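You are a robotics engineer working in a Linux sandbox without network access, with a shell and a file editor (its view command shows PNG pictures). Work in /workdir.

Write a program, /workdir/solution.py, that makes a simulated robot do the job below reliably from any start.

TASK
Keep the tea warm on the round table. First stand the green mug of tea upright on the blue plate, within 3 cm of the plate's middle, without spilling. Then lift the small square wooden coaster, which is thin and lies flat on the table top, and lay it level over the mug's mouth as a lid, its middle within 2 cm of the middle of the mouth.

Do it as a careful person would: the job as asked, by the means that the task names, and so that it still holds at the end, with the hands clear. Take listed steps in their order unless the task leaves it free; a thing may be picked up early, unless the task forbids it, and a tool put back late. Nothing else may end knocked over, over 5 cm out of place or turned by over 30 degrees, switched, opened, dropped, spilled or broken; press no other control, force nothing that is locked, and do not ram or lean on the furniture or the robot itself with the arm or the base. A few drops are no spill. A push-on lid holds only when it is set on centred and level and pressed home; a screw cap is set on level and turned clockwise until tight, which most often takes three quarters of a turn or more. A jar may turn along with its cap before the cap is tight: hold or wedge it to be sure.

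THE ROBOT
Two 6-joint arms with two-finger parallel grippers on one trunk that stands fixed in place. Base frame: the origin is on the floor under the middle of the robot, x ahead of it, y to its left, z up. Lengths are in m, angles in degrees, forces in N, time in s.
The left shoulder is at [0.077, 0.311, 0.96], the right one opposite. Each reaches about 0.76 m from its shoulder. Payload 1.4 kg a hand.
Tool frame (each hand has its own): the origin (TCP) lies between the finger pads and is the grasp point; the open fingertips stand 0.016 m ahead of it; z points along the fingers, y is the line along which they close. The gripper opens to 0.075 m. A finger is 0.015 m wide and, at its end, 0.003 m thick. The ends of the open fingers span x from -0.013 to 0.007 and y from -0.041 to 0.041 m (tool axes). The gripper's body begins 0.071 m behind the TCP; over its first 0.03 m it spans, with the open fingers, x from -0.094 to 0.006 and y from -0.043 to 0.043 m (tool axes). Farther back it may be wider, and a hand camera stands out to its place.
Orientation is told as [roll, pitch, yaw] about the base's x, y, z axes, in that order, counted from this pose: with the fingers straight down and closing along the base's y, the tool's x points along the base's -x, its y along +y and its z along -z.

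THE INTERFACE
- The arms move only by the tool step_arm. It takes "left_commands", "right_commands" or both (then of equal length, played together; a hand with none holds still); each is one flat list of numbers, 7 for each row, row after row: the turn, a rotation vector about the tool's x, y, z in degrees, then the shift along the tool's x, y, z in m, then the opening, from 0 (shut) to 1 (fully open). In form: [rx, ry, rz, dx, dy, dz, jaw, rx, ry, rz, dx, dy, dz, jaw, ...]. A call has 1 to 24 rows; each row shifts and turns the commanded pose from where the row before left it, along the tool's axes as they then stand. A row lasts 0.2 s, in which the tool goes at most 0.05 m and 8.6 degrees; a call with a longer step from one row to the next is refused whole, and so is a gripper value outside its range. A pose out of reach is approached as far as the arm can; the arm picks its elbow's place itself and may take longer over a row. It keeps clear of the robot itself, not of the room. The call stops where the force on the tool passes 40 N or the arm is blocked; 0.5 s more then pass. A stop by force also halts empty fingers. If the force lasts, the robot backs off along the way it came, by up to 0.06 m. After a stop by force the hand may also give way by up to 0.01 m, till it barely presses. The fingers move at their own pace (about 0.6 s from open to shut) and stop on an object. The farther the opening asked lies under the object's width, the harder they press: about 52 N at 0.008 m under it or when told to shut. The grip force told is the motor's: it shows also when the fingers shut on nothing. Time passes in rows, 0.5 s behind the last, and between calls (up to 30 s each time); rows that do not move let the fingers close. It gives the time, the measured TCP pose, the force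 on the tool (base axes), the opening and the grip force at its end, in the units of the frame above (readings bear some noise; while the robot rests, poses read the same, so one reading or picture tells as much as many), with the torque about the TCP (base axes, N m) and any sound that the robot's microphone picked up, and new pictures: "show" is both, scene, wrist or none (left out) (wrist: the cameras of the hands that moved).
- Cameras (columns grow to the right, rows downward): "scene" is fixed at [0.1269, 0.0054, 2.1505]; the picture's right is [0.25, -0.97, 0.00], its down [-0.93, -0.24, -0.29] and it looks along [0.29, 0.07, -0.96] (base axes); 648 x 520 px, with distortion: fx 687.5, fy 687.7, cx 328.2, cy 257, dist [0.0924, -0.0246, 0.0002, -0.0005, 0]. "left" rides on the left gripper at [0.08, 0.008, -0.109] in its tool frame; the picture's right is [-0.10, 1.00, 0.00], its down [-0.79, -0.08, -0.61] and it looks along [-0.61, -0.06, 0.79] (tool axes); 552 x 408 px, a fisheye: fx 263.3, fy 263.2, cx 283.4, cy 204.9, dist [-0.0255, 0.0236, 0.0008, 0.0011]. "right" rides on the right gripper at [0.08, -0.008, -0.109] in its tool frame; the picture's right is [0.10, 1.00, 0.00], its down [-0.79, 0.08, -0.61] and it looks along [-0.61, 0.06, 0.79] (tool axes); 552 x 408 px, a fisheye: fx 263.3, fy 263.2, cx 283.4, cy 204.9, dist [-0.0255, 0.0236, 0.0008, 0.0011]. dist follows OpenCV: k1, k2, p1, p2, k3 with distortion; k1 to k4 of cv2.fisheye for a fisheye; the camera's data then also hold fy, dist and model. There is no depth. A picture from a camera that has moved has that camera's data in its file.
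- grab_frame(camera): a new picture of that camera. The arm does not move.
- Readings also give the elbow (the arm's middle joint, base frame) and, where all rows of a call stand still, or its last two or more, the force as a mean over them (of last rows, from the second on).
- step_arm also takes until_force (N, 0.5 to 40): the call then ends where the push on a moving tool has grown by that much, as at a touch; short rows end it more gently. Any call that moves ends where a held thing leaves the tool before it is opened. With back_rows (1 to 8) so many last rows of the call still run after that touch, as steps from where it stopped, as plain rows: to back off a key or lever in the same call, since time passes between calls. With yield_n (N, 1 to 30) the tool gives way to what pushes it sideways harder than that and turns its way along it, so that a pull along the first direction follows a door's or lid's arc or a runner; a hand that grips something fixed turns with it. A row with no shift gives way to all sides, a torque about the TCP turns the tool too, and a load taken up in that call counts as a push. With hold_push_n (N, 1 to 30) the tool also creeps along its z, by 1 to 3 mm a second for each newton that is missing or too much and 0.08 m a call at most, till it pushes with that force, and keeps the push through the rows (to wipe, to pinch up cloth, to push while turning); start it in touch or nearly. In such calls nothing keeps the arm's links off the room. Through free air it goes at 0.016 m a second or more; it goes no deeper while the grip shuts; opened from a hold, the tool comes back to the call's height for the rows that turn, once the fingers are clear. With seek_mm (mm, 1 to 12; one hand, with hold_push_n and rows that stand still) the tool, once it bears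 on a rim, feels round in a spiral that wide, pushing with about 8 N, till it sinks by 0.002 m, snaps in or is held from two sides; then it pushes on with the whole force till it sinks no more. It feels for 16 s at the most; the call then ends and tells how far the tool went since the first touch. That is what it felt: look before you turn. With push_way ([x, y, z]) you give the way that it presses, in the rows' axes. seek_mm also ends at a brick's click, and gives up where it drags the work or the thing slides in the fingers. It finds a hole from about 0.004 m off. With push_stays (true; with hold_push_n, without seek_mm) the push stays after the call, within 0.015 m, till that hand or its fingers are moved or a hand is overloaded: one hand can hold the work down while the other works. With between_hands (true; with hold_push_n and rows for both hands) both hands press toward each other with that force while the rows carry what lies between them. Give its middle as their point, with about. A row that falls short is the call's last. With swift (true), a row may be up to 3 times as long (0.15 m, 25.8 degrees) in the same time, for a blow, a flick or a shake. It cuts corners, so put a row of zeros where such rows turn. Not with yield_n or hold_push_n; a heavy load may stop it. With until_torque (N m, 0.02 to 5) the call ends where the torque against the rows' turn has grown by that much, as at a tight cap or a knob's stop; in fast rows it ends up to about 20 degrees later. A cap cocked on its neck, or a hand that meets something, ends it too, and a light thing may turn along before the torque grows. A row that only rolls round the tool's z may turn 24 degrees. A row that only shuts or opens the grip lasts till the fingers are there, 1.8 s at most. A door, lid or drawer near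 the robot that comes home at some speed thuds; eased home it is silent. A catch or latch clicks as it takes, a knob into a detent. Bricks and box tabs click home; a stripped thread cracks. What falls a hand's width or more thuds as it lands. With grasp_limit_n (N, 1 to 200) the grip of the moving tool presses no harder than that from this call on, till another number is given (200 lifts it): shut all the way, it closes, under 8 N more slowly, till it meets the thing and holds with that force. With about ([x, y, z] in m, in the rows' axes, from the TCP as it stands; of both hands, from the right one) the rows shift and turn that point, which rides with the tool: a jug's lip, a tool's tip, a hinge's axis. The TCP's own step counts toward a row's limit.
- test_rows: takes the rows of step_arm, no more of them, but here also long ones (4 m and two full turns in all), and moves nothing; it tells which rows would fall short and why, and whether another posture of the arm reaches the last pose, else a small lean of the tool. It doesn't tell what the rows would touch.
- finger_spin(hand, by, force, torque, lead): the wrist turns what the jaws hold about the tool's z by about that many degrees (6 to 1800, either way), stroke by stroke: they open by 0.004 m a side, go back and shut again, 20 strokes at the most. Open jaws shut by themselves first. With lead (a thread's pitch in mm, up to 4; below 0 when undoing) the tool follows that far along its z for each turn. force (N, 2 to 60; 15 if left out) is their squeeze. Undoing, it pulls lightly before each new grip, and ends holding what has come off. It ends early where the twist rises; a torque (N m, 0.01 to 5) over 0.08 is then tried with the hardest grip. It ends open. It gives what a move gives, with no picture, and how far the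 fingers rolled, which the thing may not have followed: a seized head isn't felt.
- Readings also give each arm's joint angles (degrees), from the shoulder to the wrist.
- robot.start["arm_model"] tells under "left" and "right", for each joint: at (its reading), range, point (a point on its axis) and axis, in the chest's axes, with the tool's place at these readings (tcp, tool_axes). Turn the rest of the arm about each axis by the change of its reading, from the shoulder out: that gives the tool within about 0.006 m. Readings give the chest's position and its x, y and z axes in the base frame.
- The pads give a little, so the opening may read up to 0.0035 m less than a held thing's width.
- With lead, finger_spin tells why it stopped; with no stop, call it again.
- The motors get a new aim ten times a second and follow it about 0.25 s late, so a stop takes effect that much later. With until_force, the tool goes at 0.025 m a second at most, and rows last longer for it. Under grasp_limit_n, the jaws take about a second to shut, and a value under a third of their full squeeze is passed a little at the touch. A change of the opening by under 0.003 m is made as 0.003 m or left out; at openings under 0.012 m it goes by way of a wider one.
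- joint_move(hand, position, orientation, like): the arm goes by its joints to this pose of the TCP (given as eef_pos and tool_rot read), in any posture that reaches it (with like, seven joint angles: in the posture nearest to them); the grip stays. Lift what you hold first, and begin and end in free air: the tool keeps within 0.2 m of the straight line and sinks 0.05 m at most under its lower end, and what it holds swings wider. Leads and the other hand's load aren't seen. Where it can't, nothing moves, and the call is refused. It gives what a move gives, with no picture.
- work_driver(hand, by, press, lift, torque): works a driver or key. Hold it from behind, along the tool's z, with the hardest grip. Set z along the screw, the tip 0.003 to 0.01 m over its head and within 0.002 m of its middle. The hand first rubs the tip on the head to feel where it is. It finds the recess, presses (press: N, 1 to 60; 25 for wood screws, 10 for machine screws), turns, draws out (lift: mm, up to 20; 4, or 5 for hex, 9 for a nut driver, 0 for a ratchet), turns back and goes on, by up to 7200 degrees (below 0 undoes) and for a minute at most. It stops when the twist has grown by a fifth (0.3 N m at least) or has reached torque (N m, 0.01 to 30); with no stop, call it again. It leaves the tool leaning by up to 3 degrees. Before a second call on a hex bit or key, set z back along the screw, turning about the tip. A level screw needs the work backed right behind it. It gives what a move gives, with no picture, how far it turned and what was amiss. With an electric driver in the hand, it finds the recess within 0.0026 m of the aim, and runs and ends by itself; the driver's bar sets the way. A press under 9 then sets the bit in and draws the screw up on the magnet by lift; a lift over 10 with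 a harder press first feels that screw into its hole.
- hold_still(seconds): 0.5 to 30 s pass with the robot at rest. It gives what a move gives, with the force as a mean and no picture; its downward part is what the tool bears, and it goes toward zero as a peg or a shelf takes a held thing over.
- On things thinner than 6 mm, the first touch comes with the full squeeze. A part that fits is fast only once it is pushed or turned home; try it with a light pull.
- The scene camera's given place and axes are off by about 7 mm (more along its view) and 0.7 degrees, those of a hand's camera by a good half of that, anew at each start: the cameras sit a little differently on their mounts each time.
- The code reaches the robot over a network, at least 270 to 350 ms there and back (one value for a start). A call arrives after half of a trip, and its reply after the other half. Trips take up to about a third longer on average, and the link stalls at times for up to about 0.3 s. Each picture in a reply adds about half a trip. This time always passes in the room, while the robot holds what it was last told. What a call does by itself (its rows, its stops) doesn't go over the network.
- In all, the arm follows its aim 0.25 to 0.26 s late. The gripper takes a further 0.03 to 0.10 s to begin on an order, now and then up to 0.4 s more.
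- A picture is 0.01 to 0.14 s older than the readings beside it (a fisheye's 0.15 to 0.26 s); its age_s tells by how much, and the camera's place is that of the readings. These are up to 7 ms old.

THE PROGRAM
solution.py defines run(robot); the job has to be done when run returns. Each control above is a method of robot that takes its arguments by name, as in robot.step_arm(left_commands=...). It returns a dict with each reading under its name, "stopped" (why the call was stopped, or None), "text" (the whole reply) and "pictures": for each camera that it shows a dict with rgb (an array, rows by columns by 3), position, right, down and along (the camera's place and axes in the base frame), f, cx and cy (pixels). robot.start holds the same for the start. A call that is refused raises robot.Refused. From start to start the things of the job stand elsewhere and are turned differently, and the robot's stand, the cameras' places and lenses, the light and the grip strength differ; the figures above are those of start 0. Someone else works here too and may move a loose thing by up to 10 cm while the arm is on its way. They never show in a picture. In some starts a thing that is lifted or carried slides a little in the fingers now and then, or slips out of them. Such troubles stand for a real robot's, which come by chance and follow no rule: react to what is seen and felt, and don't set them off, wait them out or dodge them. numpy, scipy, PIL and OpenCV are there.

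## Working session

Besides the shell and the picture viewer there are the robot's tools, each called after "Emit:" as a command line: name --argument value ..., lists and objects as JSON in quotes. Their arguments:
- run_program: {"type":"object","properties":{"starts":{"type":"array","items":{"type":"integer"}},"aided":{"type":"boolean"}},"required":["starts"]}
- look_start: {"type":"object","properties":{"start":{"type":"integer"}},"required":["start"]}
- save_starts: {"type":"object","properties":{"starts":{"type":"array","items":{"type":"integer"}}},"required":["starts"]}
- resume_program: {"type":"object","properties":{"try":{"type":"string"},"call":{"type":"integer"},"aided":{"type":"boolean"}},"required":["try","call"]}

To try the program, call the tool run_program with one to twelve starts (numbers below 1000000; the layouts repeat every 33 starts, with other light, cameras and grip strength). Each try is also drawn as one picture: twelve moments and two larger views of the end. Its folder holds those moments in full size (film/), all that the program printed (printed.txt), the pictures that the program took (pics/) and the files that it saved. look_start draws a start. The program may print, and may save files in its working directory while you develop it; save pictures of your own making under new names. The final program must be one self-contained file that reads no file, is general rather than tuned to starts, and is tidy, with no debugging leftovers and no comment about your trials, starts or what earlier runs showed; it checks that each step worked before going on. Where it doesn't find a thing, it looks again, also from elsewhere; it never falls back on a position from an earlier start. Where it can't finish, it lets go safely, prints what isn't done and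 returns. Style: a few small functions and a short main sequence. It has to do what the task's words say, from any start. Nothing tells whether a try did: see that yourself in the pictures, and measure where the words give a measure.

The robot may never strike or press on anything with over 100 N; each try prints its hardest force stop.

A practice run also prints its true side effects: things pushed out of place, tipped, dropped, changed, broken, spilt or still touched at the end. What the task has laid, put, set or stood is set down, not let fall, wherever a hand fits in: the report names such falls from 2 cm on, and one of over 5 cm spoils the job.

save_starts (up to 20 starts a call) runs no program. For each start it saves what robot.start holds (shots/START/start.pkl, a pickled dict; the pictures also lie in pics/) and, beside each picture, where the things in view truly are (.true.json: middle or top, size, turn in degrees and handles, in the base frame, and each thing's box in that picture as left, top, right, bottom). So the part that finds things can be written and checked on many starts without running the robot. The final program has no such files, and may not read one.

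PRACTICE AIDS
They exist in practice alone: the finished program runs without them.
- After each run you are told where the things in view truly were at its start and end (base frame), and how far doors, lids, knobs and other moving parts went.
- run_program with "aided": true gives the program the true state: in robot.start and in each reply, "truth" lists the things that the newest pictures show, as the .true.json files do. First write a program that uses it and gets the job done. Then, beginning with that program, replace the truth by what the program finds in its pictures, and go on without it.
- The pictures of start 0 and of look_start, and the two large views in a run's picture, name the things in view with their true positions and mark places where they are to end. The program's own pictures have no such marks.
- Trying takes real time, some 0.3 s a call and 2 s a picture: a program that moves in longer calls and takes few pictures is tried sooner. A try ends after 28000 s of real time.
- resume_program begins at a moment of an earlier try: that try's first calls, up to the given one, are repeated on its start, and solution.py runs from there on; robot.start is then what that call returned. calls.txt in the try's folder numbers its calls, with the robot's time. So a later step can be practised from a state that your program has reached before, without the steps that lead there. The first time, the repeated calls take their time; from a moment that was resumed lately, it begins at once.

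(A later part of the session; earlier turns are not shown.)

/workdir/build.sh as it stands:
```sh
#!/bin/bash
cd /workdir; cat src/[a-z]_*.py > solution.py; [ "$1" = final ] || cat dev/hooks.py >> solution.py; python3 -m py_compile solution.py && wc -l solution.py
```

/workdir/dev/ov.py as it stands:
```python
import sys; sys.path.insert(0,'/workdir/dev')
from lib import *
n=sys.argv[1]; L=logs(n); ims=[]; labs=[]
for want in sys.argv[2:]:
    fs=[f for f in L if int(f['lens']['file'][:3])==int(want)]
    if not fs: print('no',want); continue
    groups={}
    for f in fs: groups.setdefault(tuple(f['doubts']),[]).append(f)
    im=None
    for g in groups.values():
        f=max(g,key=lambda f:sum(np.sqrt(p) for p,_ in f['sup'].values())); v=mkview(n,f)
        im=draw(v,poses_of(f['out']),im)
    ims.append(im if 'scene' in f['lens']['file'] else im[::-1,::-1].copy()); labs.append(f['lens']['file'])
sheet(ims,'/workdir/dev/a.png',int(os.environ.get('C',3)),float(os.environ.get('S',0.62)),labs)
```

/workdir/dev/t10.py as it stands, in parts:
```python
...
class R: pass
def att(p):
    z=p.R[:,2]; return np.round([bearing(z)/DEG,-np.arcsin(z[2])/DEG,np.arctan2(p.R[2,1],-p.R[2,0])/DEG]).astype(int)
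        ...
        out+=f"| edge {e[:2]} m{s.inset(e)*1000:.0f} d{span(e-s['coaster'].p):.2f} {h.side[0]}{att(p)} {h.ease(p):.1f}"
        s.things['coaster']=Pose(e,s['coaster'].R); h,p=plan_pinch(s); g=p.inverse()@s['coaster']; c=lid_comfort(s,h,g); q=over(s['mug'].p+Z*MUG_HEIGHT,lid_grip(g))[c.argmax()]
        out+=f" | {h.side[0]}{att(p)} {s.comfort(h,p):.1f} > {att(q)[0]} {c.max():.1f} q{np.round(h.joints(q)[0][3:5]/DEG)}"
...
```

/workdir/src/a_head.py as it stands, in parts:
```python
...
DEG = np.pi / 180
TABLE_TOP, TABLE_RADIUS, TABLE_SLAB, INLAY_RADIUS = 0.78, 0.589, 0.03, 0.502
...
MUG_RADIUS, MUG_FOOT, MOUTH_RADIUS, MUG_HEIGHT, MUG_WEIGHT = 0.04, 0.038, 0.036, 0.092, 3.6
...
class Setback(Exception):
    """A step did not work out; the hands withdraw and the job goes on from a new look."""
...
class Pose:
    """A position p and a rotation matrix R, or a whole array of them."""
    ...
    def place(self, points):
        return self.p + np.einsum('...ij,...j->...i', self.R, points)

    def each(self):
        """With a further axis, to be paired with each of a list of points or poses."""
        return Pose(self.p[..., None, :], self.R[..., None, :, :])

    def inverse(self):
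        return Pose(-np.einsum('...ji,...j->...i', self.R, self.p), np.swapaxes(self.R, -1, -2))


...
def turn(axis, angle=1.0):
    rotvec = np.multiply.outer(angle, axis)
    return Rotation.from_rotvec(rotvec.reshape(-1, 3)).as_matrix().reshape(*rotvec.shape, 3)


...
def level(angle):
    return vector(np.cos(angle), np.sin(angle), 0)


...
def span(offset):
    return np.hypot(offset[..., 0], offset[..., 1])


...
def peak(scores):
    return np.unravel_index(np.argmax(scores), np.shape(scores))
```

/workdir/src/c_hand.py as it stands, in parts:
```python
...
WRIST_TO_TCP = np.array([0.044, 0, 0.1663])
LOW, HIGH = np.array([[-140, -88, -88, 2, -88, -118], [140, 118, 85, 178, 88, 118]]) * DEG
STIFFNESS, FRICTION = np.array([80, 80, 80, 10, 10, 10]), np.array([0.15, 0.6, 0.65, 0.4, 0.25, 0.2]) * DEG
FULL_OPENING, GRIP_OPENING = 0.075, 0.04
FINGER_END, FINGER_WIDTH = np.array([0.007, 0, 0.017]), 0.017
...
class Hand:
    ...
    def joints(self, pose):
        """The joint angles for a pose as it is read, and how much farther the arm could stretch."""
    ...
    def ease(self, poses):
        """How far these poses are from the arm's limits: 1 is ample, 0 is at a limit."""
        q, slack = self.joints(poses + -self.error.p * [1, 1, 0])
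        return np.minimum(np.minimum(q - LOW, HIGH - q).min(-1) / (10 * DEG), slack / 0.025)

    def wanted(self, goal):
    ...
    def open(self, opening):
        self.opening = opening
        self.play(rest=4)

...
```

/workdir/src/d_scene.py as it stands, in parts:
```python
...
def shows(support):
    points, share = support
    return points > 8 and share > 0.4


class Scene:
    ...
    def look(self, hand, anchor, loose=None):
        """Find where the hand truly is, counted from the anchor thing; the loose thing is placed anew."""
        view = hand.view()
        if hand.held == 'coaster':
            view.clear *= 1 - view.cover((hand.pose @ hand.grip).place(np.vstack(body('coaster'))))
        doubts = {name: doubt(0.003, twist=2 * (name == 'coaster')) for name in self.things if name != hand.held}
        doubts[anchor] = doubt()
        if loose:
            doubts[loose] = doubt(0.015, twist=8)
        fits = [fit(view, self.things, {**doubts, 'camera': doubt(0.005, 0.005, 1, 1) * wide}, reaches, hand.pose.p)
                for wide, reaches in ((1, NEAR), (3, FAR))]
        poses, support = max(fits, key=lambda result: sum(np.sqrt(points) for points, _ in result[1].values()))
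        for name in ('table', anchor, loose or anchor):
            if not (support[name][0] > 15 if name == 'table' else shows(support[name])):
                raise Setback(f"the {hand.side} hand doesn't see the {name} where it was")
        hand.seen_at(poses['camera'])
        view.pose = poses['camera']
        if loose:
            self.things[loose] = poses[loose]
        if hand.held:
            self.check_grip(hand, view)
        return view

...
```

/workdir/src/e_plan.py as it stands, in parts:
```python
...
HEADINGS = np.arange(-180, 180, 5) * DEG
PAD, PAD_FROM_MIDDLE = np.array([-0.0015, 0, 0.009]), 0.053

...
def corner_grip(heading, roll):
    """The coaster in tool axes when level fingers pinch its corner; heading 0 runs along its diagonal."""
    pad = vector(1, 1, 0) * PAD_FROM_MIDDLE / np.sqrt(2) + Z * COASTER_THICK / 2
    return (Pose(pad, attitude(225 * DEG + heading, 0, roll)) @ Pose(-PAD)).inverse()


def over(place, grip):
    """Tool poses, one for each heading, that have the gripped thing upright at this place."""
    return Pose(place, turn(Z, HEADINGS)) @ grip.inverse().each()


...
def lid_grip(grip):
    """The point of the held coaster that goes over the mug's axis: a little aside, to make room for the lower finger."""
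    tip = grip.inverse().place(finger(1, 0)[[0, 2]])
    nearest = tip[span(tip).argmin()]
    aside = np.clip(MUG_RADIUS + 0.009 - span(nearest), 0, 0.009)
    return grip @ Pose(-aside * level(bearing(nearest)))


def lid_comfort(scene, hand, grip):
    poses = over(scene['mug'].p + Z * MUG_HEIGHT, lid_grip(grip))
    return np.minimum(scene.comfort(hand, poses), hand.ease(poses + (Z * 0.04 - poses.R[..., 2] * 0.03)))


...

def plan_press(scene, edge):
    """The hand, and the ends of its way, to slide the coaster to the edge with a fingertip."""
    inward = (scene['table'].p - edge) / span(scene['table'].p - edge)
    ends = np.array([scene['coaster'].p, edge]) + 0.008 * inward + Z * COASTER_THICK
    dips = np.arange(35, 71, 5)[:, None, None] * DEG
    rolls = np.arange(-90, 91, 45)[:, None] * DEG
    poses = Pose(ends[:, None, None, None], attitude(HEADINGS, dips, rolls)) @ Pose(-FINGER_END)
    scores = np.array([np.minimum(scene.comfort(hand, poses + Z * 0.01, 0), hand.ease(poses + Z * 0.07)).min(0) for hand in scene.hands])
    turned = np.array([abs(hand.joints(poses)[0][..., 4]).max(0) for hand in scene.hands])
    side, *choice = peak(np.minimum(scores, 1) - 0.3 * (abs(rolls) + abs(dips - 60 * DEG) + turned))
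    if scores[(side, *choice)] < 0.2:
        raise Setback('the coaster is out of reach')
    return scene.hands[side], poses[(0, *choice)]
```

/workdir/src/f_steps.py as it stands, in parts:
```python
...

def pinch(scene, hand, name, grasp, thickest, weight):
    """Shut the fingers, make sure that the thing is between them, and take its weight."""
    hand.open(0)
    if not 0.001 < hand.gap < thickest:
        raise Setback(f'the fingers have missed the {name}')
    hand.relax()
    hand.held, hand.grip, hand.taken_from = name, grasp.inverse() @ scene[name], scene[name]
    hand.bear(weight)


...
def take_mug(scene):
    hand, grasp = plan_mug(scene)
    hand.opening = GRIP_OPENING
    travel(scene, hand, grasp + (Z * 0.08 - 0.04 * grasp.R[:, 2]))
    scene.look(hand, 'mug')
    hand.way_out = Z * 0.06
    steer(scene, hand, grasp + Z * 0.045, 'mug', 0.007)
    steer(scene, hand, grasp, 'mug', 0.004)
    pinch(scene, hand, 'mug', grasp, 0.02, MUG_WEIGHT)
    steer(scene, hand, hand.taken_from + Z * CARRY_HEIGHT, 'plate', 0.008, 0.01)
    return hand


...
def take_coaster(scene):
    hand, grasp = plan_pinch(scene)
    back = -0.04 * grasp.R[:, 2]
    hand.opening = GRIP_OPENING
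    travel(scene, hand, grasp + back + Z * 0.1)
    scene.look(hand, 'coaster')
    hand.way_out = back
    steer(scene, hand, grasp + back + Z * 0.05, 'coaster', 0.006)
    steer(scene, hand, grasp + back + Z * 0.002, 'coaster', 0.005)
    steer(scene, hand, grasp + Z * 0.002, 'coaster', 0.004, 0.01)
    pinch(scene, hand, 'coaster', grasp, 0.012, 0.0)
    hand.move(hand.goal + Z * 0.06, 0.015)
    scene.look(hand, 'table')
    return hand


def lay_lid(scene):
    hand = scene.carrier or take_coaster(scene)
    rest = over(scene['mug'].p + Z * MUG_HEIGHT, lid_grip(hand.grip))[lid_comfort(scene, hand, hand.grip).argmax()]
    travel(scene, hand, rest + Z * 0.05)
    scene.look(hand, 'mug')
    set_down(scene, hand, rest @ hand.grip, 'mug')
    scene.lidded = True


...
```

```bash
cd /workdir && python3 - <<'E'
s=open('src/c_hand.py').read()
s=s.replace("""        q, slack = self.joints(poses + -self.error.p * [1, 1, 0])
        return np.minimum(np.minimum(q - LOW, HIGH - q).min(-1) / (10 * DEG), slack / 0.025)
""","""        poses = poses + -self.error.p * [1, 1, 0]
        (q, slack), wrist = self.joints(poses), poses.place(-WRIST_TO_TCP)
        off_trunk = np.maximum(wrist[..., 0] - 0.24, abs(wrist[..., 1]) - 0.32)
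        return np.minimum(np.minimum(q - LOW, HIGH - q).min(-1) / (10 * DEG), np.minimum(slack, off_trunk) / 0.025)
""")
open('src/c_hand.py','w').write(s)
E
python3 dev/t10.py
```

```text
 0 l[-5 37]>-20 2.8/1.9 | edge [ 0.496 -0.248] m26 d0.07 r[ 5 60  0] 4.6 | l[-21   0 -90] 1.2 > -78 0.7 q[ 31. -60.] 0.3s
 1 l[ 0 37]>-20 3.0/2.1 | edge [ 0.515 -0.255] m18 d0.06 r[10 60  0] 4.5 | l[-14   0 -90] 0.9 > -63 1.4 q[ 30. -55.] 0.3s
 2 l[-5 46]>-20 2.9/2.4 | edge [ 0.508 -0.224] m25 d0.12 r[10 55  0] 2.3 | l[-16   0 -90] 1.3 > -78 0.6 q[ 23. -63.] 0.3s
 3 l[-5 49]>-20 2.9/3.9 | edge [ 0.457 -0.274] m26 d0.12 r[10 60  0] 4.2TypeError('cannot unpack non-iterable NoneType object') 0.3s
 4 l[-5 49]>-20 2.8/2.1 | edge [ 0.486 -0.275] m26 d0.16 r[10 55  0] 2.5 | l[-21   0 -90] 0.5 > -78 0.6 q[ 22. -64.] 0.3s
 5 l[-10  40]>-25 2.3/3.1 | edge [ 0.494 -0.246] m26 d0.15 r[ 5 55  0] 2.1 | l[-28   0 -90] 1.1 > -85 1.4 q[ 23. -68.] 0.3s
 6 l[-5 49]>-20 2.9/3.1 Setback("no place on the table's edge suits the coaster") 0.2s
 7 l[ 0 49]>-20 2.7/4.1 | edge [ 0.477 -0.262] m26 d0.11 r[ 5 60  0] 3.3 | l[-26   0 -90] 0.6 > -85 1.0 q[ 15. -74.] 0.3s
 8 l[ 0 49]>-15 2.8/4.1 | edge [ 0.493 -0.286] m26 d0.10 r[ 5 60  0] 4.2 | l[-24   0 -90] 0.5 > -80 1.1 q[ 14. -73.] 0.3s
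 9 l[-5 49]>-15 2.2/2.2 r[35 25]>25 1.9/1.2 | edge [ 0.501 -0.262] m26 d0.08 r[ 5 60  0] 3.8 | l[-22   0 -90] 1.1 > -30 1.0 q[44.  1.] 0.4s
10 l[-15  34]>-30 3.2/2.1 | edge [ 0.483 -0.269] m26 d0.11 r[ 0 60  0] 3.5 | l[-32   0 -90] 1.1 > -82 1.4 q[ 32. -60.] 0.3s
11 l[-10  37]>-30 2.8/2.3 | edge [ 0.485 -0.271] m26 d0.18 r[ 0 50  0] 2.0 | l[-30   0 -90] 1.1 > -85 1.1 q[ 30. -62.] 0.3s
12 l[-5 46]>-25 3.0/2.4 | edge [ 0.469 -0.318] m15 d0.15 r[ 0 60  0] 2.8TypeError('cannot unpack non-iterable NoneType object') 0.3s
13 l[ 0 49]>-15 2.8/2.8 | edge [ 0.521 -0.251] m26 d0.14 r[10 55  0] 1.9 | l[-19   0 -90] 1.4 > -73 1.4 q[ 19. -67.] 0.3s
14 l[ 0 31]>-15 3.0/2.1 | edge [ 0.543 -0.197] m26 d0.11 r[10 55  0] 1.9 | l[-14   0 -90] 1.7 > -70 1.1 q[ 33. -59.] 0.3s
15 l[ 0 43]>-25 2.9/2.0 | edge [ 0.494 -0.248] m26 d0.12 r[ 5 60  0] 2.1 | l[-24   0 -90] 1.2 > -82 0.6 q[ 26. -61.] 0.4s
16 l[ 0 49]>-25 2.7/4.1 Setback("no place on the table's edge suits the coaster") 0.2s
17 l[-10  25]>-25 2.4/1.5 | edge [ 0.536 -0.286] m21 d0.14 r[ 5 50  0] 1.7 | l[-26   0 -90] 1.4 > 10 1.4 q[33. 57.] 0.4s
18 l[-5 49]>-25 3.0/3.8 | edge [ 0.465 -0.287] m26 d0.10 r[ 5 60  0] 4.1 | l[-32   0 -90] 0.4 > -88 1.3 q[ 15. -69.] 0.4s
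19 r[50 25]>25 1.6/1.7 Setback("no place on the table's edge suits the coaster") 0.2s
20 l[-10  40]>-20 3.3/2.3 | edge [ 0.479 -0.314] m26 d0.13 r[ 0 60  0] 2.7TypeError('cannot unpack non-iterable NoneType object') 0.3s
21 l[-10  37]>-20 3.5/2.1 Setback("no place on the table's edge suits the coaster") 0.2s
22 l[-5 31]>-15 3.0/2.1 | edge [ 0.472 -0.251] m26 d0.12 r[10 60  0] 3.1 | l[-28   0 -90] 0.5 > -65 1.1 q[ 31. -56.] 0.3s
23 l[-10  25]>-20 2.4/1.5 | edge [ 0.5   -0.262] m26 d0.06 r[ 5 60  0] 4.5 | l[-27   0 -90] 1.1 > 10 1.4 q[30. 51.] 0.4s
24 l[ 0 31]>-20 2.9/2.0 | edge [ 0.539 -0.235] m26 d0.13 r[10 50  0] 1.7 | l[-25   0 -90] 1.5 > -68 1.4 q[ 32. -56.] 0.3s
25 l[-5 28]>-25 2.5/1.8 | edge [ 0.525 -0.242] m26 d0.12 r[ 5 55  0] 2.0 | l[-25   0 -90] 1.5 > -75 1.1 q[ 35. -54.] 0.3s
26 l[ 0 40]>-25 2.1/3.1 | edge [ 0.508 -0.291] m17 d0.11 r[ 5 60  0] 2.4 | l[-21   0 -90] 1.4 > -72 1.4 q[ 21. -66.] 0.3s
27 l[-5 40]>-20 3.2/2.4 | edge [ 0.52  -0.194] m21 d0.14 r[10 50  0] 2.1 | l[ -9   0 -90] 1.7 > -75 1.0 q[ 26. -61.] 0.3s
28 l[ 5 49]>-25 2.6/4.2 | edge [ 0.5 -0.3] m24 d0.13 r[10 60  0] 6.0 | l[-22   0 -90] 0.5 > -80 0.7 q[  9. -77.] 0.3s
29 l[-10  49]>-15 3.0/3.6 r[30 43]>5 1.5/2.4 | edge [ 0.523 -0.243] m24 d0.19 r[ 0 45  0] 1.7 | l[-24   0 -90] 1.1 > -48 0.7 q[ 32. -16.] 0.4s
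30 l[-5 40]>-30 2.0/2.4 | edge [ 0.507 -0.273] m26 d0.13 r[ 5 55  0] 2.2 | l[-22   0 -90] 1.3 > -83 1.4 q[ 27. -64.] 0.3s
31 l[ 0 49]>-10 2.4/3.8 r[40 28]>30 1.7/1.8 | edge [ 0.544 -0.248] m26 d0.12 r[ 5 50  0] 1.9 | l[-24   0 -90] 1.5 > -48 1.4 q[ 31. -27.] 0.4s
32 l[-10  46]>-25 3.2/2.2 Setback("no place on the table's edge suits the coaster") 0.2s
```

```bash
cd /workdir && python3 - <<'E'
s=open('src/c_hand.py').read()
s=s.replace("""        off_trunk = np.maximum(wrist[..., 0] - 0.24, abs(wrist[..., 1]) - 0.32)
        return np.minimum(np.minimum(q - LOW, HIGH - q).min(-1) / (10 * DEG), np.minimum(slack, off_trunk) / 0.025)
""","""        off_trunk = np.maximum(wrist[..., 0] - 0.24, abs(wrist[..., 1]) - 0.32)
        off_limits = np.minimum(q - SAG - LOW, HIGH - q).min(-1)
        return np.minimum(off_limits / (10 * DEG), np.minimum(slack, off_trunk) / 0.025)
""")
s=s.replace("""FULL_OPENING,""","""SAG = np.array([0, 0, 0, 5, 0, 0]) * DEG
FULL_OPENING,""",1)
open('src/c_hand.py','w').write(s)
s=open('src/e_plan.py').read()
a=s.index('def lid_comfort'); b=s.index('def plan_press')
s=s[:a]+'''def dipped(poses, point, dips):
    """Level tool poses with the fingers tipped down about this point of the tool, once for each dip."""
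    pivots = poses.place(point)
    return Pose(pivots, turn(np.cross(Z, poses.R[..., 2]), dips)) @ (poses + -pivots)


def lid_poses(scene, hand, grip):
    """Tool poses that have the held coaster on the mug's rim, and how well they suit."""
    poses = dipped(over(scene['mug'].p + Z * MUG_HEIGHT, lid_grip(grip)), PAD + Z * 0.09, LID_DIPS)
    comfort = np.minimum(scene.comfort(hand, poses), hand.ease(poses + (Z * 0.04 - poses.R[..., 2] * 0.03)))
    return poses, np.minimum(comfort, 1.2) + 0.02 * comfort - 5 * LID_DIPS[:, None]


def pinch_poses(scene, hand, grip, coasters):
    """Tool poses that pinch the corners of these coaster poses, and how well they suit."""
    poses = dipped(coasters.each() @ Pose(np.zeros(3), turn(Z, np.arange(4) * 90 * DEG)) @ grip.inverse(), PAD, PINCH_DIPS)
    back = poses + -0.045 * poses.R[..., 2]
    comfort = np.min([scene.comfort(hand, poses), hand.ease(back), hand.ease(back + Z * 0.08)], axis=0)
    return poses, np.minimum(comfort, 1.5) - abs(PINCH_DIPS - 8 * DEG)[:, None, None]


def pinch_ways(scene):
    """All ways to hold the coaster by a corner, with how well each could lay it on the mug."""
    grips = [corner_grip(heading, roll) for heading in np.arange(-75, 76, 7.5) * DEG for roll in (90 * DEG, -90 * DEG)]
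    ways = [(hand, grip, lid_poses(scene, hand, grip)[1].max()) for hand in scene.hands for grip in grips]
    return [way for way in ways if way[2] > 0]


def plan_pinch(scene):
    """The hand, its pose and its grip to pinch the coaster as it lies, or None if it has to be slid first."""
    best = 0.5, None
    for hand, grip, lay in pinch_ways(scene):
        poses, comfort = pinch_poses(scene, hand, grip, scene['coaster'][None])
        score = min(comfort.max(), lay + 0.3) + 0.1 * (comfort.max() + lay)
        if score > best[0]:
            best = score, (hand, poses[peak(comfort)], grip)
    return best[1]


def plan_edge(scene):
    """The place on the table's edge to slide the coaster to."""
    coaster, plate = scene['coaster'], scene['plate'].p
    outward = level(np.arange(130, 231, 2) * DEG)
    corner = abs(outward @ coaster.R).sum(-1) / np.sqrt(2)
    places = scene['table'].p + outward * (TABLE_RADIUS - np.clip(PAD_FROM_MIDDLE * corner - 0.023, 0.015, 0.026))[:, None]
    scores = np.max([np.minimum(pinch_poses(scene, hand, grip, Pose(places, coaster.R))[1].max((0, 2)), lay + 0.3)
                     for hand, grip, lay in pinch_ways(scene)], axis=0)
    past = span(np.linspace(coaster.p, places, 12)[2:] - plate).min(0)
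    scores = np.min([scores, (past - 0.135) / 0.02, (span(places - plate) - 0.16) / 0.015, np.full_like(past, 1.3)], axis=0)
    best = np.argmax(scores - 2 * span(places - coaster.p))
    if scores[best] < 0.3:
        raise Setback("no place on the table's edge suits the coaster")
    return places[best]


'''+s[b:]
s=s.replace("""PAD, PAD_FROM""","""PINCH_DIPS, LID_DIPS = np.arange(0, 17, 4) * DEG, np.arange(0, 7, 2) * DEG
PAD, PAD_FROM""",1)
open('src/e_plan.py','w').write(s)
s=open('dev/t10.py').read()
a=s.index("        s.things['coaster']=Pose(e"); b=s.index("    except")
s=s[:a]+'''        s.things['coaster']=Pose(e,s['coaster'].R); h,p,g=plan_pinch(s); ps,c=lid_poses(s,h,g); q=ps[peak(c)]
        out+=f" | {h.side[0]}{att(p)} {s.comfort(h,p):.1f} q{np.round(h.joints(p)[0][3:5]/DEG)} > {att(q)[:2]} {c.max():.1f} q{np.round(h.joints(q)[0][3:5]/DEG)}"
'''+s[b:]
open('dev/t10.py','w').write(s)
E
python3 dev/t10.py
```

```text
 0 l[-5 37]>-20 2.8/1.9 | edge [ 0.525 -0.304] m26 d0.03 r[ 0 60  0] 4.7 | r[32 16 90] 2.1 q[29. 57.] > [-25   2] 1.1 q[ 23. -69.] 0.7s
 1 l[ 0 37]>-20 3.0/2.1 | edge [ 0.497 -0.225] m16 d0.05 r[10 60  0] 4.5 | r[46 12 90] 2.0 q[27. 65.] > [-23   0] 1.2 q[ 21. -68.] 0.7s
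 2 l[-5 46]>-20 2.9/2.4 | edge [ 0.536 -0.271] m26 d0.11 r[ 5 55  0] 2.3 | r[44 12 90] 2.2 q[35. 66.] > [-23   2] 1.0 q[ 24. -72.] 0.7s
 3 l[-5 49]>-20 2.9/3.9 | edge [ 0.455 -0.27 ] m26 d0.12 r[10 60  0] 4.2 | r[66 16 90] 1.5 q[126.  73.] > [-15   2] 1.1 q[ 21. -70.] 0.7s
 4 l[-5 49]>-20 2.8/2.1 | edge [ 0.473 -0.254] m26 d0.16 r[10 55  0] 2.5 | r[47 16 90] 2.1 q[44. 67.] > [-20   2] 1.1 q[ 24. -70.] 0.7s
 5 l[-10  40]>-25 2.3/3.1 | edge [ 0.513 -0.286] m26 d0.12 r[ 0 55  0] 2.1 | r[54 16 90] 1.7 q[71. 71.] > [-23   2] 1.0 q[ 21. -72.] 0.7s
 6 l[-5 49]>-20 2.9/3.1 | edge [ 0.448 -0.322] m19 d0.15 r[ 0 60  0] 3.2 | r[40 16 90] 2.1 q[34. 67.] > [-18   0] 1.1 q[ 18. -70.] 0.8s
 7 l[ 0 49]>-20 2.7/4.1 | edge [ 0.462 -0.236] m26 d0.12 r[10 60  0] 3.3 | r[72 16 90] 1.4 q[124.  74.] > [-18   0] 0.9 q[ 17. -75.] 0.8s
 8 l[ 0 49]>-15 2.8/4.1 | edge [ 0.472 -0.253] m26 d0.09 r[10 60  0] 4.2 | r[51 16 90] 2.0 q[46. 68.] > [-15   2] 1.0 q[ 26. -72.] 0.8s
 9 l[-5 49]>-15 2.2/2.2 r[35 25]>25 1.9/1.2 | edge [ 0.534 -0.322] m26 d0.05 r[ 0 60  0] 3.8 | r[31 16 90] 1.7 q[29. 57.] > [-28   0] 1.2 q[ 33. -60.] 0.8s
10 l[-15  34]>-30 3.2/2.1 | edge [ 0.496 -0.301] m26 d0.08 r[ 0 60  0] 3.5 | r[43 16 90] 2.1 q[45. 67.] > [-28   2] 1.0 q[ 19. -71.] 0.8s
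11 l[-10  37]>-30 2.8/2.3 | edge [ 0.483 -0.266] m26 d0.18 r[ 0 50  0] 2.0 | r[67 16 90] 1.4 q[123.  74.] > [-28   2] 1.0 q[ 20. -72.] 0.8s
12 l[-5 46]>-25 3.0/2.4 | edge [ 0.475 -0.326] m16 d0.15 r[ 0 60  0] 2.8 | r[37 16 90] 1.9 q[26. 63.] > [-23   2] 1.1 q[ 24. -71.] 0.8s
13 l[ 0 49]>-15 2.8/2.8 | edge [ 0.505 -0.22 ] m26 d0.14 r[10 55  0] 1.9 | r[56 16 90] 2.1 q[48. 67.] > [-18   0] 1.2 q[ 28. -70.] 0.8s
14 l[ 0 31]>-15 3.0/2.1 | edge [ 0.582 -0.271] m26 d0.06 r[ 5 55  0] 1.9 | r[46  8 90] 2.1 q[30. 67.] > [-20   0] 1.2 q[ 28. -64.] 0.8s
15 l[ 0 43]>-25 2.9/2.0 | edge [ 0.504 -0.27 ] m26 d0.11 r[ 5 60  0] 2.1 | r[59 16 90] 1.5 q[92. 73.] > [-25   2] 1.0 q[ 18. -72.] 0.8s
16 l[ 0 49]>-25 2.7/4.1 | edge [ 0.454 -0.293] m15 d0.07 r[ 5 60  0] 6.1 | r[35 12 90] 1.5 q[22. 66.] > [78  0] 1.2 q[22. 71.] 0.8s
17 l[-10  25]>-25 2.3/1.5 | edge [ 0.543 -0.305] m20 d0.14 r[ 0 50  0] 1.7 | r[41 12 90] 1.7 q[24. 62.] > [-23   0] 1.2 q[ 29. -61.] 0.8s
18 l[-5 49]>-25 3.0/3.8 | edge [ 0.44  -0.233] m26 d0.13 r[10 60  0] 4.1 | r[73 16 90] 1.3 q[124.  73.] > [-18   2] 0.7 q[ 16. -72.] 0.8s
19 r[50 25]>25 1.6/1.7 | edge [ 0.445 -0.302] m25 d0.12 r[ 0 60  0] 4.0 | r[33 16 90] 1.9 q[26. 64.] > [-30   2] 1.1 q[ 20. -69.] 0.8s
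20 l[-10  40]>-20 3.3/2.3 | edge [ 0.484 -0.322] m26 d0.13 r[ 0 60  0] 2.7 | r[39 16 90] 2.0 q[37. 66.] > [-25   0] 1.2 q[ 22. -73.] 0.8s
21 l[-10  37]>-20 3.5/2.1 | edge [ 0.472 -0.304] m26 d0.05 r[ 0 60  0] 6.2 | r[36 12 90] 1.5 q[23. 67.] > [-25   0] 1.2 q[ 19. -70.] 0.8s
22 l[-5 31]>-15 3.0/2.1 | edge [ 0.474 -0.255] m26 d0.12 r[10 60  0] 3.1 | r[47 16 90] 2.2 q[39. 66.] > [-15   0] 1.2 q[ 34. -60.] 0.8s
23 l[-10  25]>-20 2.4/1.5 | edge [ 0.496 -0.253] m26 d0.06 r[10 60  0] 4.5 | r[55 16 90] 1.9 q[52. 69.] > [-13   0] 1.2 q[ 34. -52.] 0.8s
24 l[ 0 31]>-20 2.9/2.0 | edge [ 0.539 -0.235] m26 d0.13 r[10 50  0] 1.7 | l[-17   8 -90] 1.7 q[46. 42.] > [-70   0] 1.2 q[ 34. -60.] 0.8s
25 l[-5 28]>-25 2.5/1.8 | edge [ 0.556 -0.319] m26 d0.10 r[ 0 55  0] 2.0 | r[28 16 90] 1.9 q[26. 52.] > [-28   2] 1.1 q[ 21. -67.] 0.8s
26 l[ 0 40]>-25 2.1/3.1 | edge [ 0.508 -0.291] m17 d0.11 r[ 5 60  0] 2.4 | r[32 16 90] 2.1 q[29. 56.] > [70  0] 1.2 q[31. 61.] 0.8s
27 l[-5 40]>-20 3.2/2.4 | edge [ 0.554 -0.271] m25 d0.11 r[ 5 50  0] 2.1 | r[36 12 90] 1.5 q[22. 57.] > [-25   0] 1.1 q[ 18. -72.] 0.8s
28 l[ 5 49]>-25 2.6/4.2 | edge [ 0.445 -0.201] m26 d0.06 r[15 60  0] 6.0 | r[68 16 90] 1.6 q[70. 72.] > [-15   0] 0.9 q[ 23. -76.] 0.8s
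29 l[-10  49]>-15 3.0/3.6 r[30 43]>5 1.5/2.4 | edge [ 0.564 -0.338] m26 d0.13 r[-5 45  0] 1.7 | r[21 16 90] 1.7 q[24. 47.] > [-32   2] 1.1 q[ 23. -69.] 0.8s
30 l[-5 40]>-30 2.0/2.4 | edge [ 0.523 -0.304] m26 d0.11 r[ 0 55  0] 2.2 | r[46 16 90] 2.0 q[51. 67.] > [-25   2] 1.0 q[ 19. -72.] 0.8s
31 l[ 0 49]>-10 2.4/3.8 r[40 28]>30 1.7/1.8 | edge [ 0.573 -0.305] m26 d0.11 r[ 5 50  0] 1.9 | r[44  8 90] 1.8 q[25. 67.] > [-20   0] 1.2 q[ 32. -58.] 0.8s
32 l[-10  46]>-25 3.2/2.2 | edge [ 0.456 -0.269] m26 d0.12 r[ 5 60  0] 3.8 | r[59 16 90] 1.4 q[91. 74.] > [-23   2] 1.1 q[ 20. -71.] 0.8s
```

```bash
cd /workdir && python3 - <<'E'
s=open('src/d_scene.py').read()
a=s.index("        for name in ('table', anchor, loose or anchor):"); b=s.index("        hand.seen_at")
s=s[:a]+'''        target = loose or anchor
        if not shows(support[target]) or sum(points for name, (points, _) in support.items() if name != target) < 15:
            raise Setback(f"the {hand.side} hand doesn't see the {target} where it was")
'''+s[b:]
open('src/d_scene.py','w').write(s)
s=open('src/f_steps.py').read()
s=s.replace("""def pinch(scene, hand, name, grasp, thickest, weight):""","""def pinch(scene, hand, name, grip, thickest, weight):""")
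s=s.replace("hand.taken_from = name, grasp.inverse() @ scene[name], scene[name]","hand.taken_from = name, grip, scene[name]")
s=s.replace("pinch(scene, hand, 'mug', grasp, 0.02","pinch(scene, hand, 'mug', grasp.inverse() @ scene['mug'], 0.02")
s=s.replace("hand, grasp = plan_pinch(scene)","hand, grasp, grip = plan_pinch(scene)")
s=s.replace("pinch(scene, hand, 'coaster', grasp, 0.012","pinch(scene, hand, 'coaster', grip, 0.012")
s=s.replace("""    rest = over(scene['mug'].p + Z * MUG_HEIGHT, lid_grip(hand.grip))[lid_comfort(scene, hand, hand.grip).argmax()]
""","""    poses, comfort = lid_poses(scene, hand, hand.grip)
    rest = poses[peak(comfort)]
""")
open('src/f_steps.py','w').write(s)
E
./build.sh; C=2 S=0.9 python3 dev/ov.py 8 63 65
```

```text
1011 solution.py
```

View /workdir/dev/a.png

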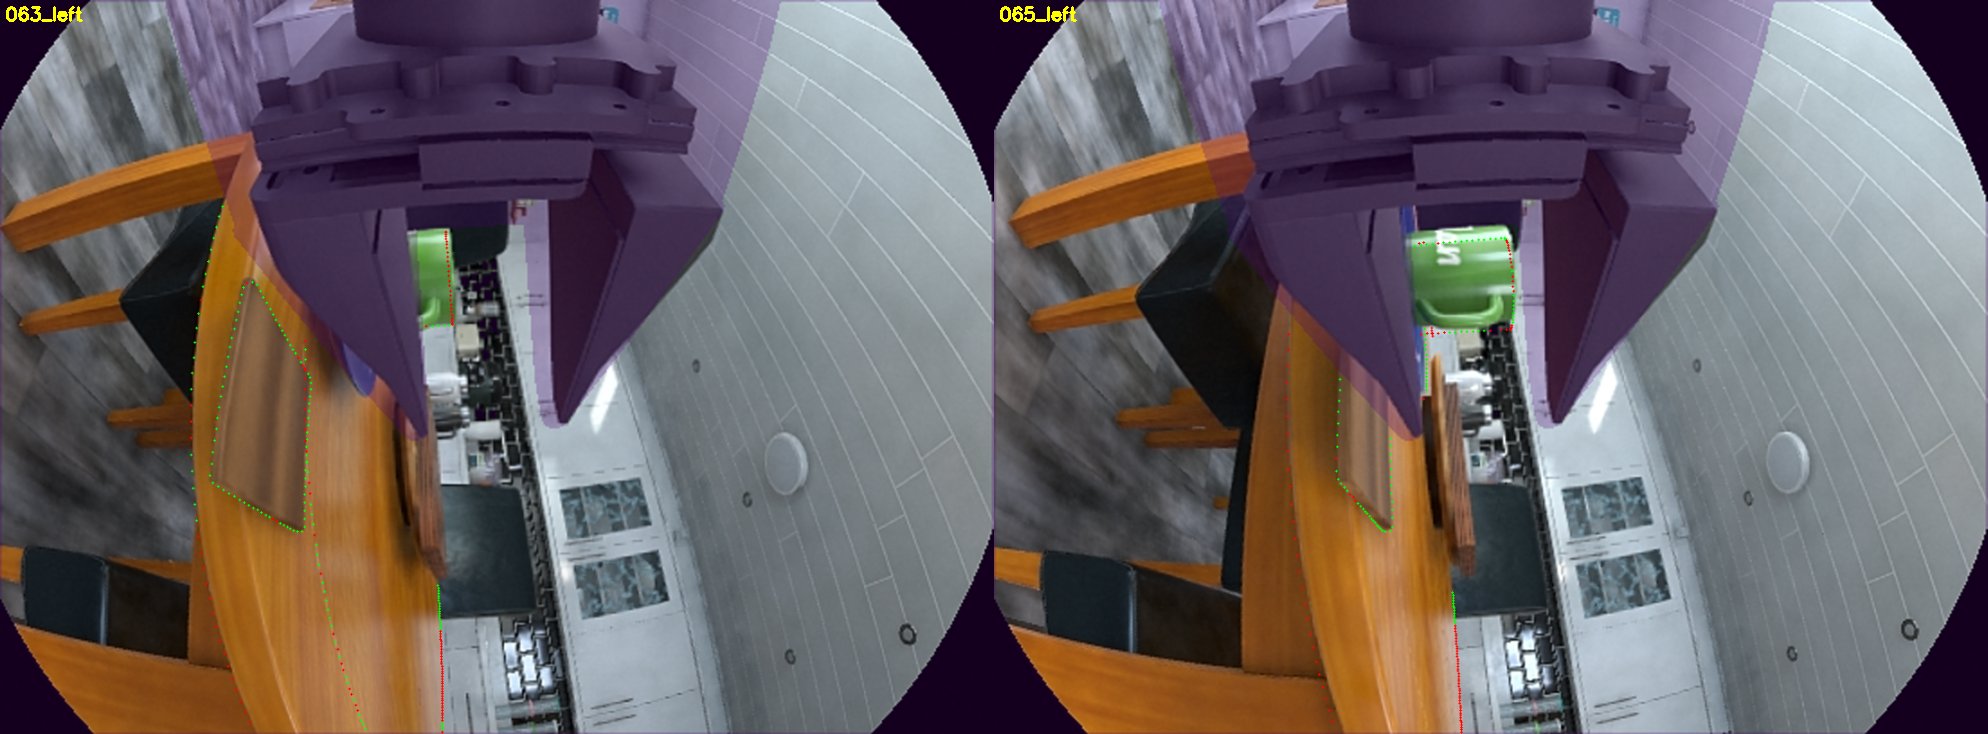

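Emit:
run_program --starts '[2]' --aided true

```text
start 2: the program ran to its end; ended at 228 s after 126 calls; force stops 0; side effects: none; picture: runs/011_start2/film.png
truly, at the start (base frame, m): green mug middle [0.625, 0.204, 0.826], turned -90.0 degrees; waffle plate top [0.577, -0.009, 0.786], turned 129.0 degrees; wooden coaster middle [0.627, -0.217, 0.783], turned 97.0 degrees; side plate middle [0.577, -0.009, 0.79], turned 129.0 degrees
truly, at the end (base frame, m): green mug middle [0.579, -0.028, 0.832], turned -103.0 degrees; waffle plate top [0.577, -0.009, 0.786], turned 129.0 degrees; wooden coaster middle [0.526, -0.251, 0.783], turned 157.0 degrees; side plate middle [0.577, -0.009, 0.79], turned 129.0 degrees
truly, parts that move: bamboo turntable turns from 0 (shut) to 360 (open) degrees: 0 at the start, 0 to 0 on the way, 0 at the end
, 0)}
113 t208 r take_coaster/travel/drive [ 447 -317  894] miss [ 1 -5  1] F [-0.8, -0.2, 1.0] gap 0.0400 trim [0. 0. 0. 0. 0. 0.]  q [-29.5  26.4  45.7  54.6  70.4  46.6]
   look 114_right coaster err [ 9 -9  0] [ 0.8  2.4 -1.7] chg [-8 -9  4] miss [ -6 -14   5] [-4.7 -3.5  0.5] t58/0.57 p22/0.89 m34/0.65 c71/0.97|t59/0.58 p22/0.91 m34/0.66 c70/0.96  
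115 t212 r steer/move/drive [ 451 -318  843] miss [ 5 -6  0] F [-1.9, 1.0, 2.7] gap 0.0400 trim [0. 0. 0. 0. 0. 0.]  q [-27.3  40.6  43.9  38.8  69.1  50.9]
   look 116_right coaster err [  7 -10   0] [ 0.6  2.5 -1.6] chg [-1 -1  0] miss [ 5 -7  0] [-4.1 -3.1  0.8] t19/0.22 p15/0.88 m23/0.65 c58/0.98|t19/0.22 p15/0.88 m23/0.64 c58/0.99  
117 t214 r steer/move/drive [ 447 -315  840] miss [ 1 -3 -3] F [-0.6, -1.3, 2.5] gap 0.0400 trim [ 0.1  0.6  0.9 -1.9  0.2  3. ]  q [-27.1  42.1  45.1  35.1  69.1  55. ]
   look 118_right coaster err [  8 -11   0] [ 0.4  2.5 -1.4] chg [0 0 0] miss [ 1 -3 -3] [-2.  -1.3  0.4] t19/0.23 p14/0.78 m25/0.70 c54/0.98|t19/0.23 p14/0.77 m25/0.71 c54/0.98  
119 t218 r steer/move/drive [ 451 -317  797] miss [ 5 -5  2] F [-0.8, -1.4, 4.2] gap 0.0400 trim [ 0.3  0.5  1.1 -2.5  0.3  3. ]  q [-27.   53.3  41.3  26.1  69.4  55.6]
   look 120_right coaster err [ 8 -9 -2] [ 0.7  2.4 -1.5] chg [ 0  2 -2] miss [ 5 -3  0] [-2.  -2.6  0.3] t23/0.53 p0/0.00 m22/0.52 c57/0.77|t25/0.35 p0/0.00 m21/0.45 c36/0.50  
121 t220 r steer/move/drive [ 443 -312  789] miss [-3  0 -6] F [1.6, 0.4, -4.3] gap 0.0400 trim [ 0.5  0.9  1.7 -3.   0.2  3. ]  q [-27.2  53.3  42.2  28.7  69.4  54.2]
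   look 122_right coaster err [ 8 -7 -3] [ 0.7  2.5 -1.5] chg [ 0  1 -1] miss [-3  1 -6] [-1.2 -0.3  0.5] t23/0.43 p0/0.00 m23/0.45 c62/0.85|t27/0.37 p0/0.00 m28/0.55 c31/0.53  
123 t223 r steer/move/drive [ 447 -314  795] miss [ 1 -1  0] F [0.4, 1.4, -2.7] gap 0.0400 trim [ 0.5  0.7  1.7 -3.   0.2  3. ]  q [-27.3  52.2  41.9  28.6  69.4  54.1]
   look 124_right coaster err [ 8 -7 -3] [ 0.8  2.4 -1.5] chg [1 1 0] miss [ 2 -1  0] [-1.9 -1.7  0.4] t22/0.52 p0/0.00 m20/0.44 c61/0.83|t23/0.31 p0/0.00 m25/0.48 c30/0.44  
125 t226 r steer/move/drive [ 473 -289  782] miss [-1 -4 -5] F [-1.7, -1.7, 3.9] gap 0.0400 trim [ 0.6  1.2  1.8 -3.   0.3  3. ]  q [-21.8  57.1  37.7  22.3  64.8  60.4]
   look 126_right coaster err [ 8 -7 -3] [ 0.8  2.4 -1.5] chg [0 0 0] miss [-1 -3 -5] [-1.9 -1.5  0.7] t31/0.65 p0/0.00 m23/0.48 c23/0.31|t32/0.66 p0/0.00 m24/0.51 c24/0.31  
Setback: the right hand doesn't see the coaster where it was
cpu 12 s
```

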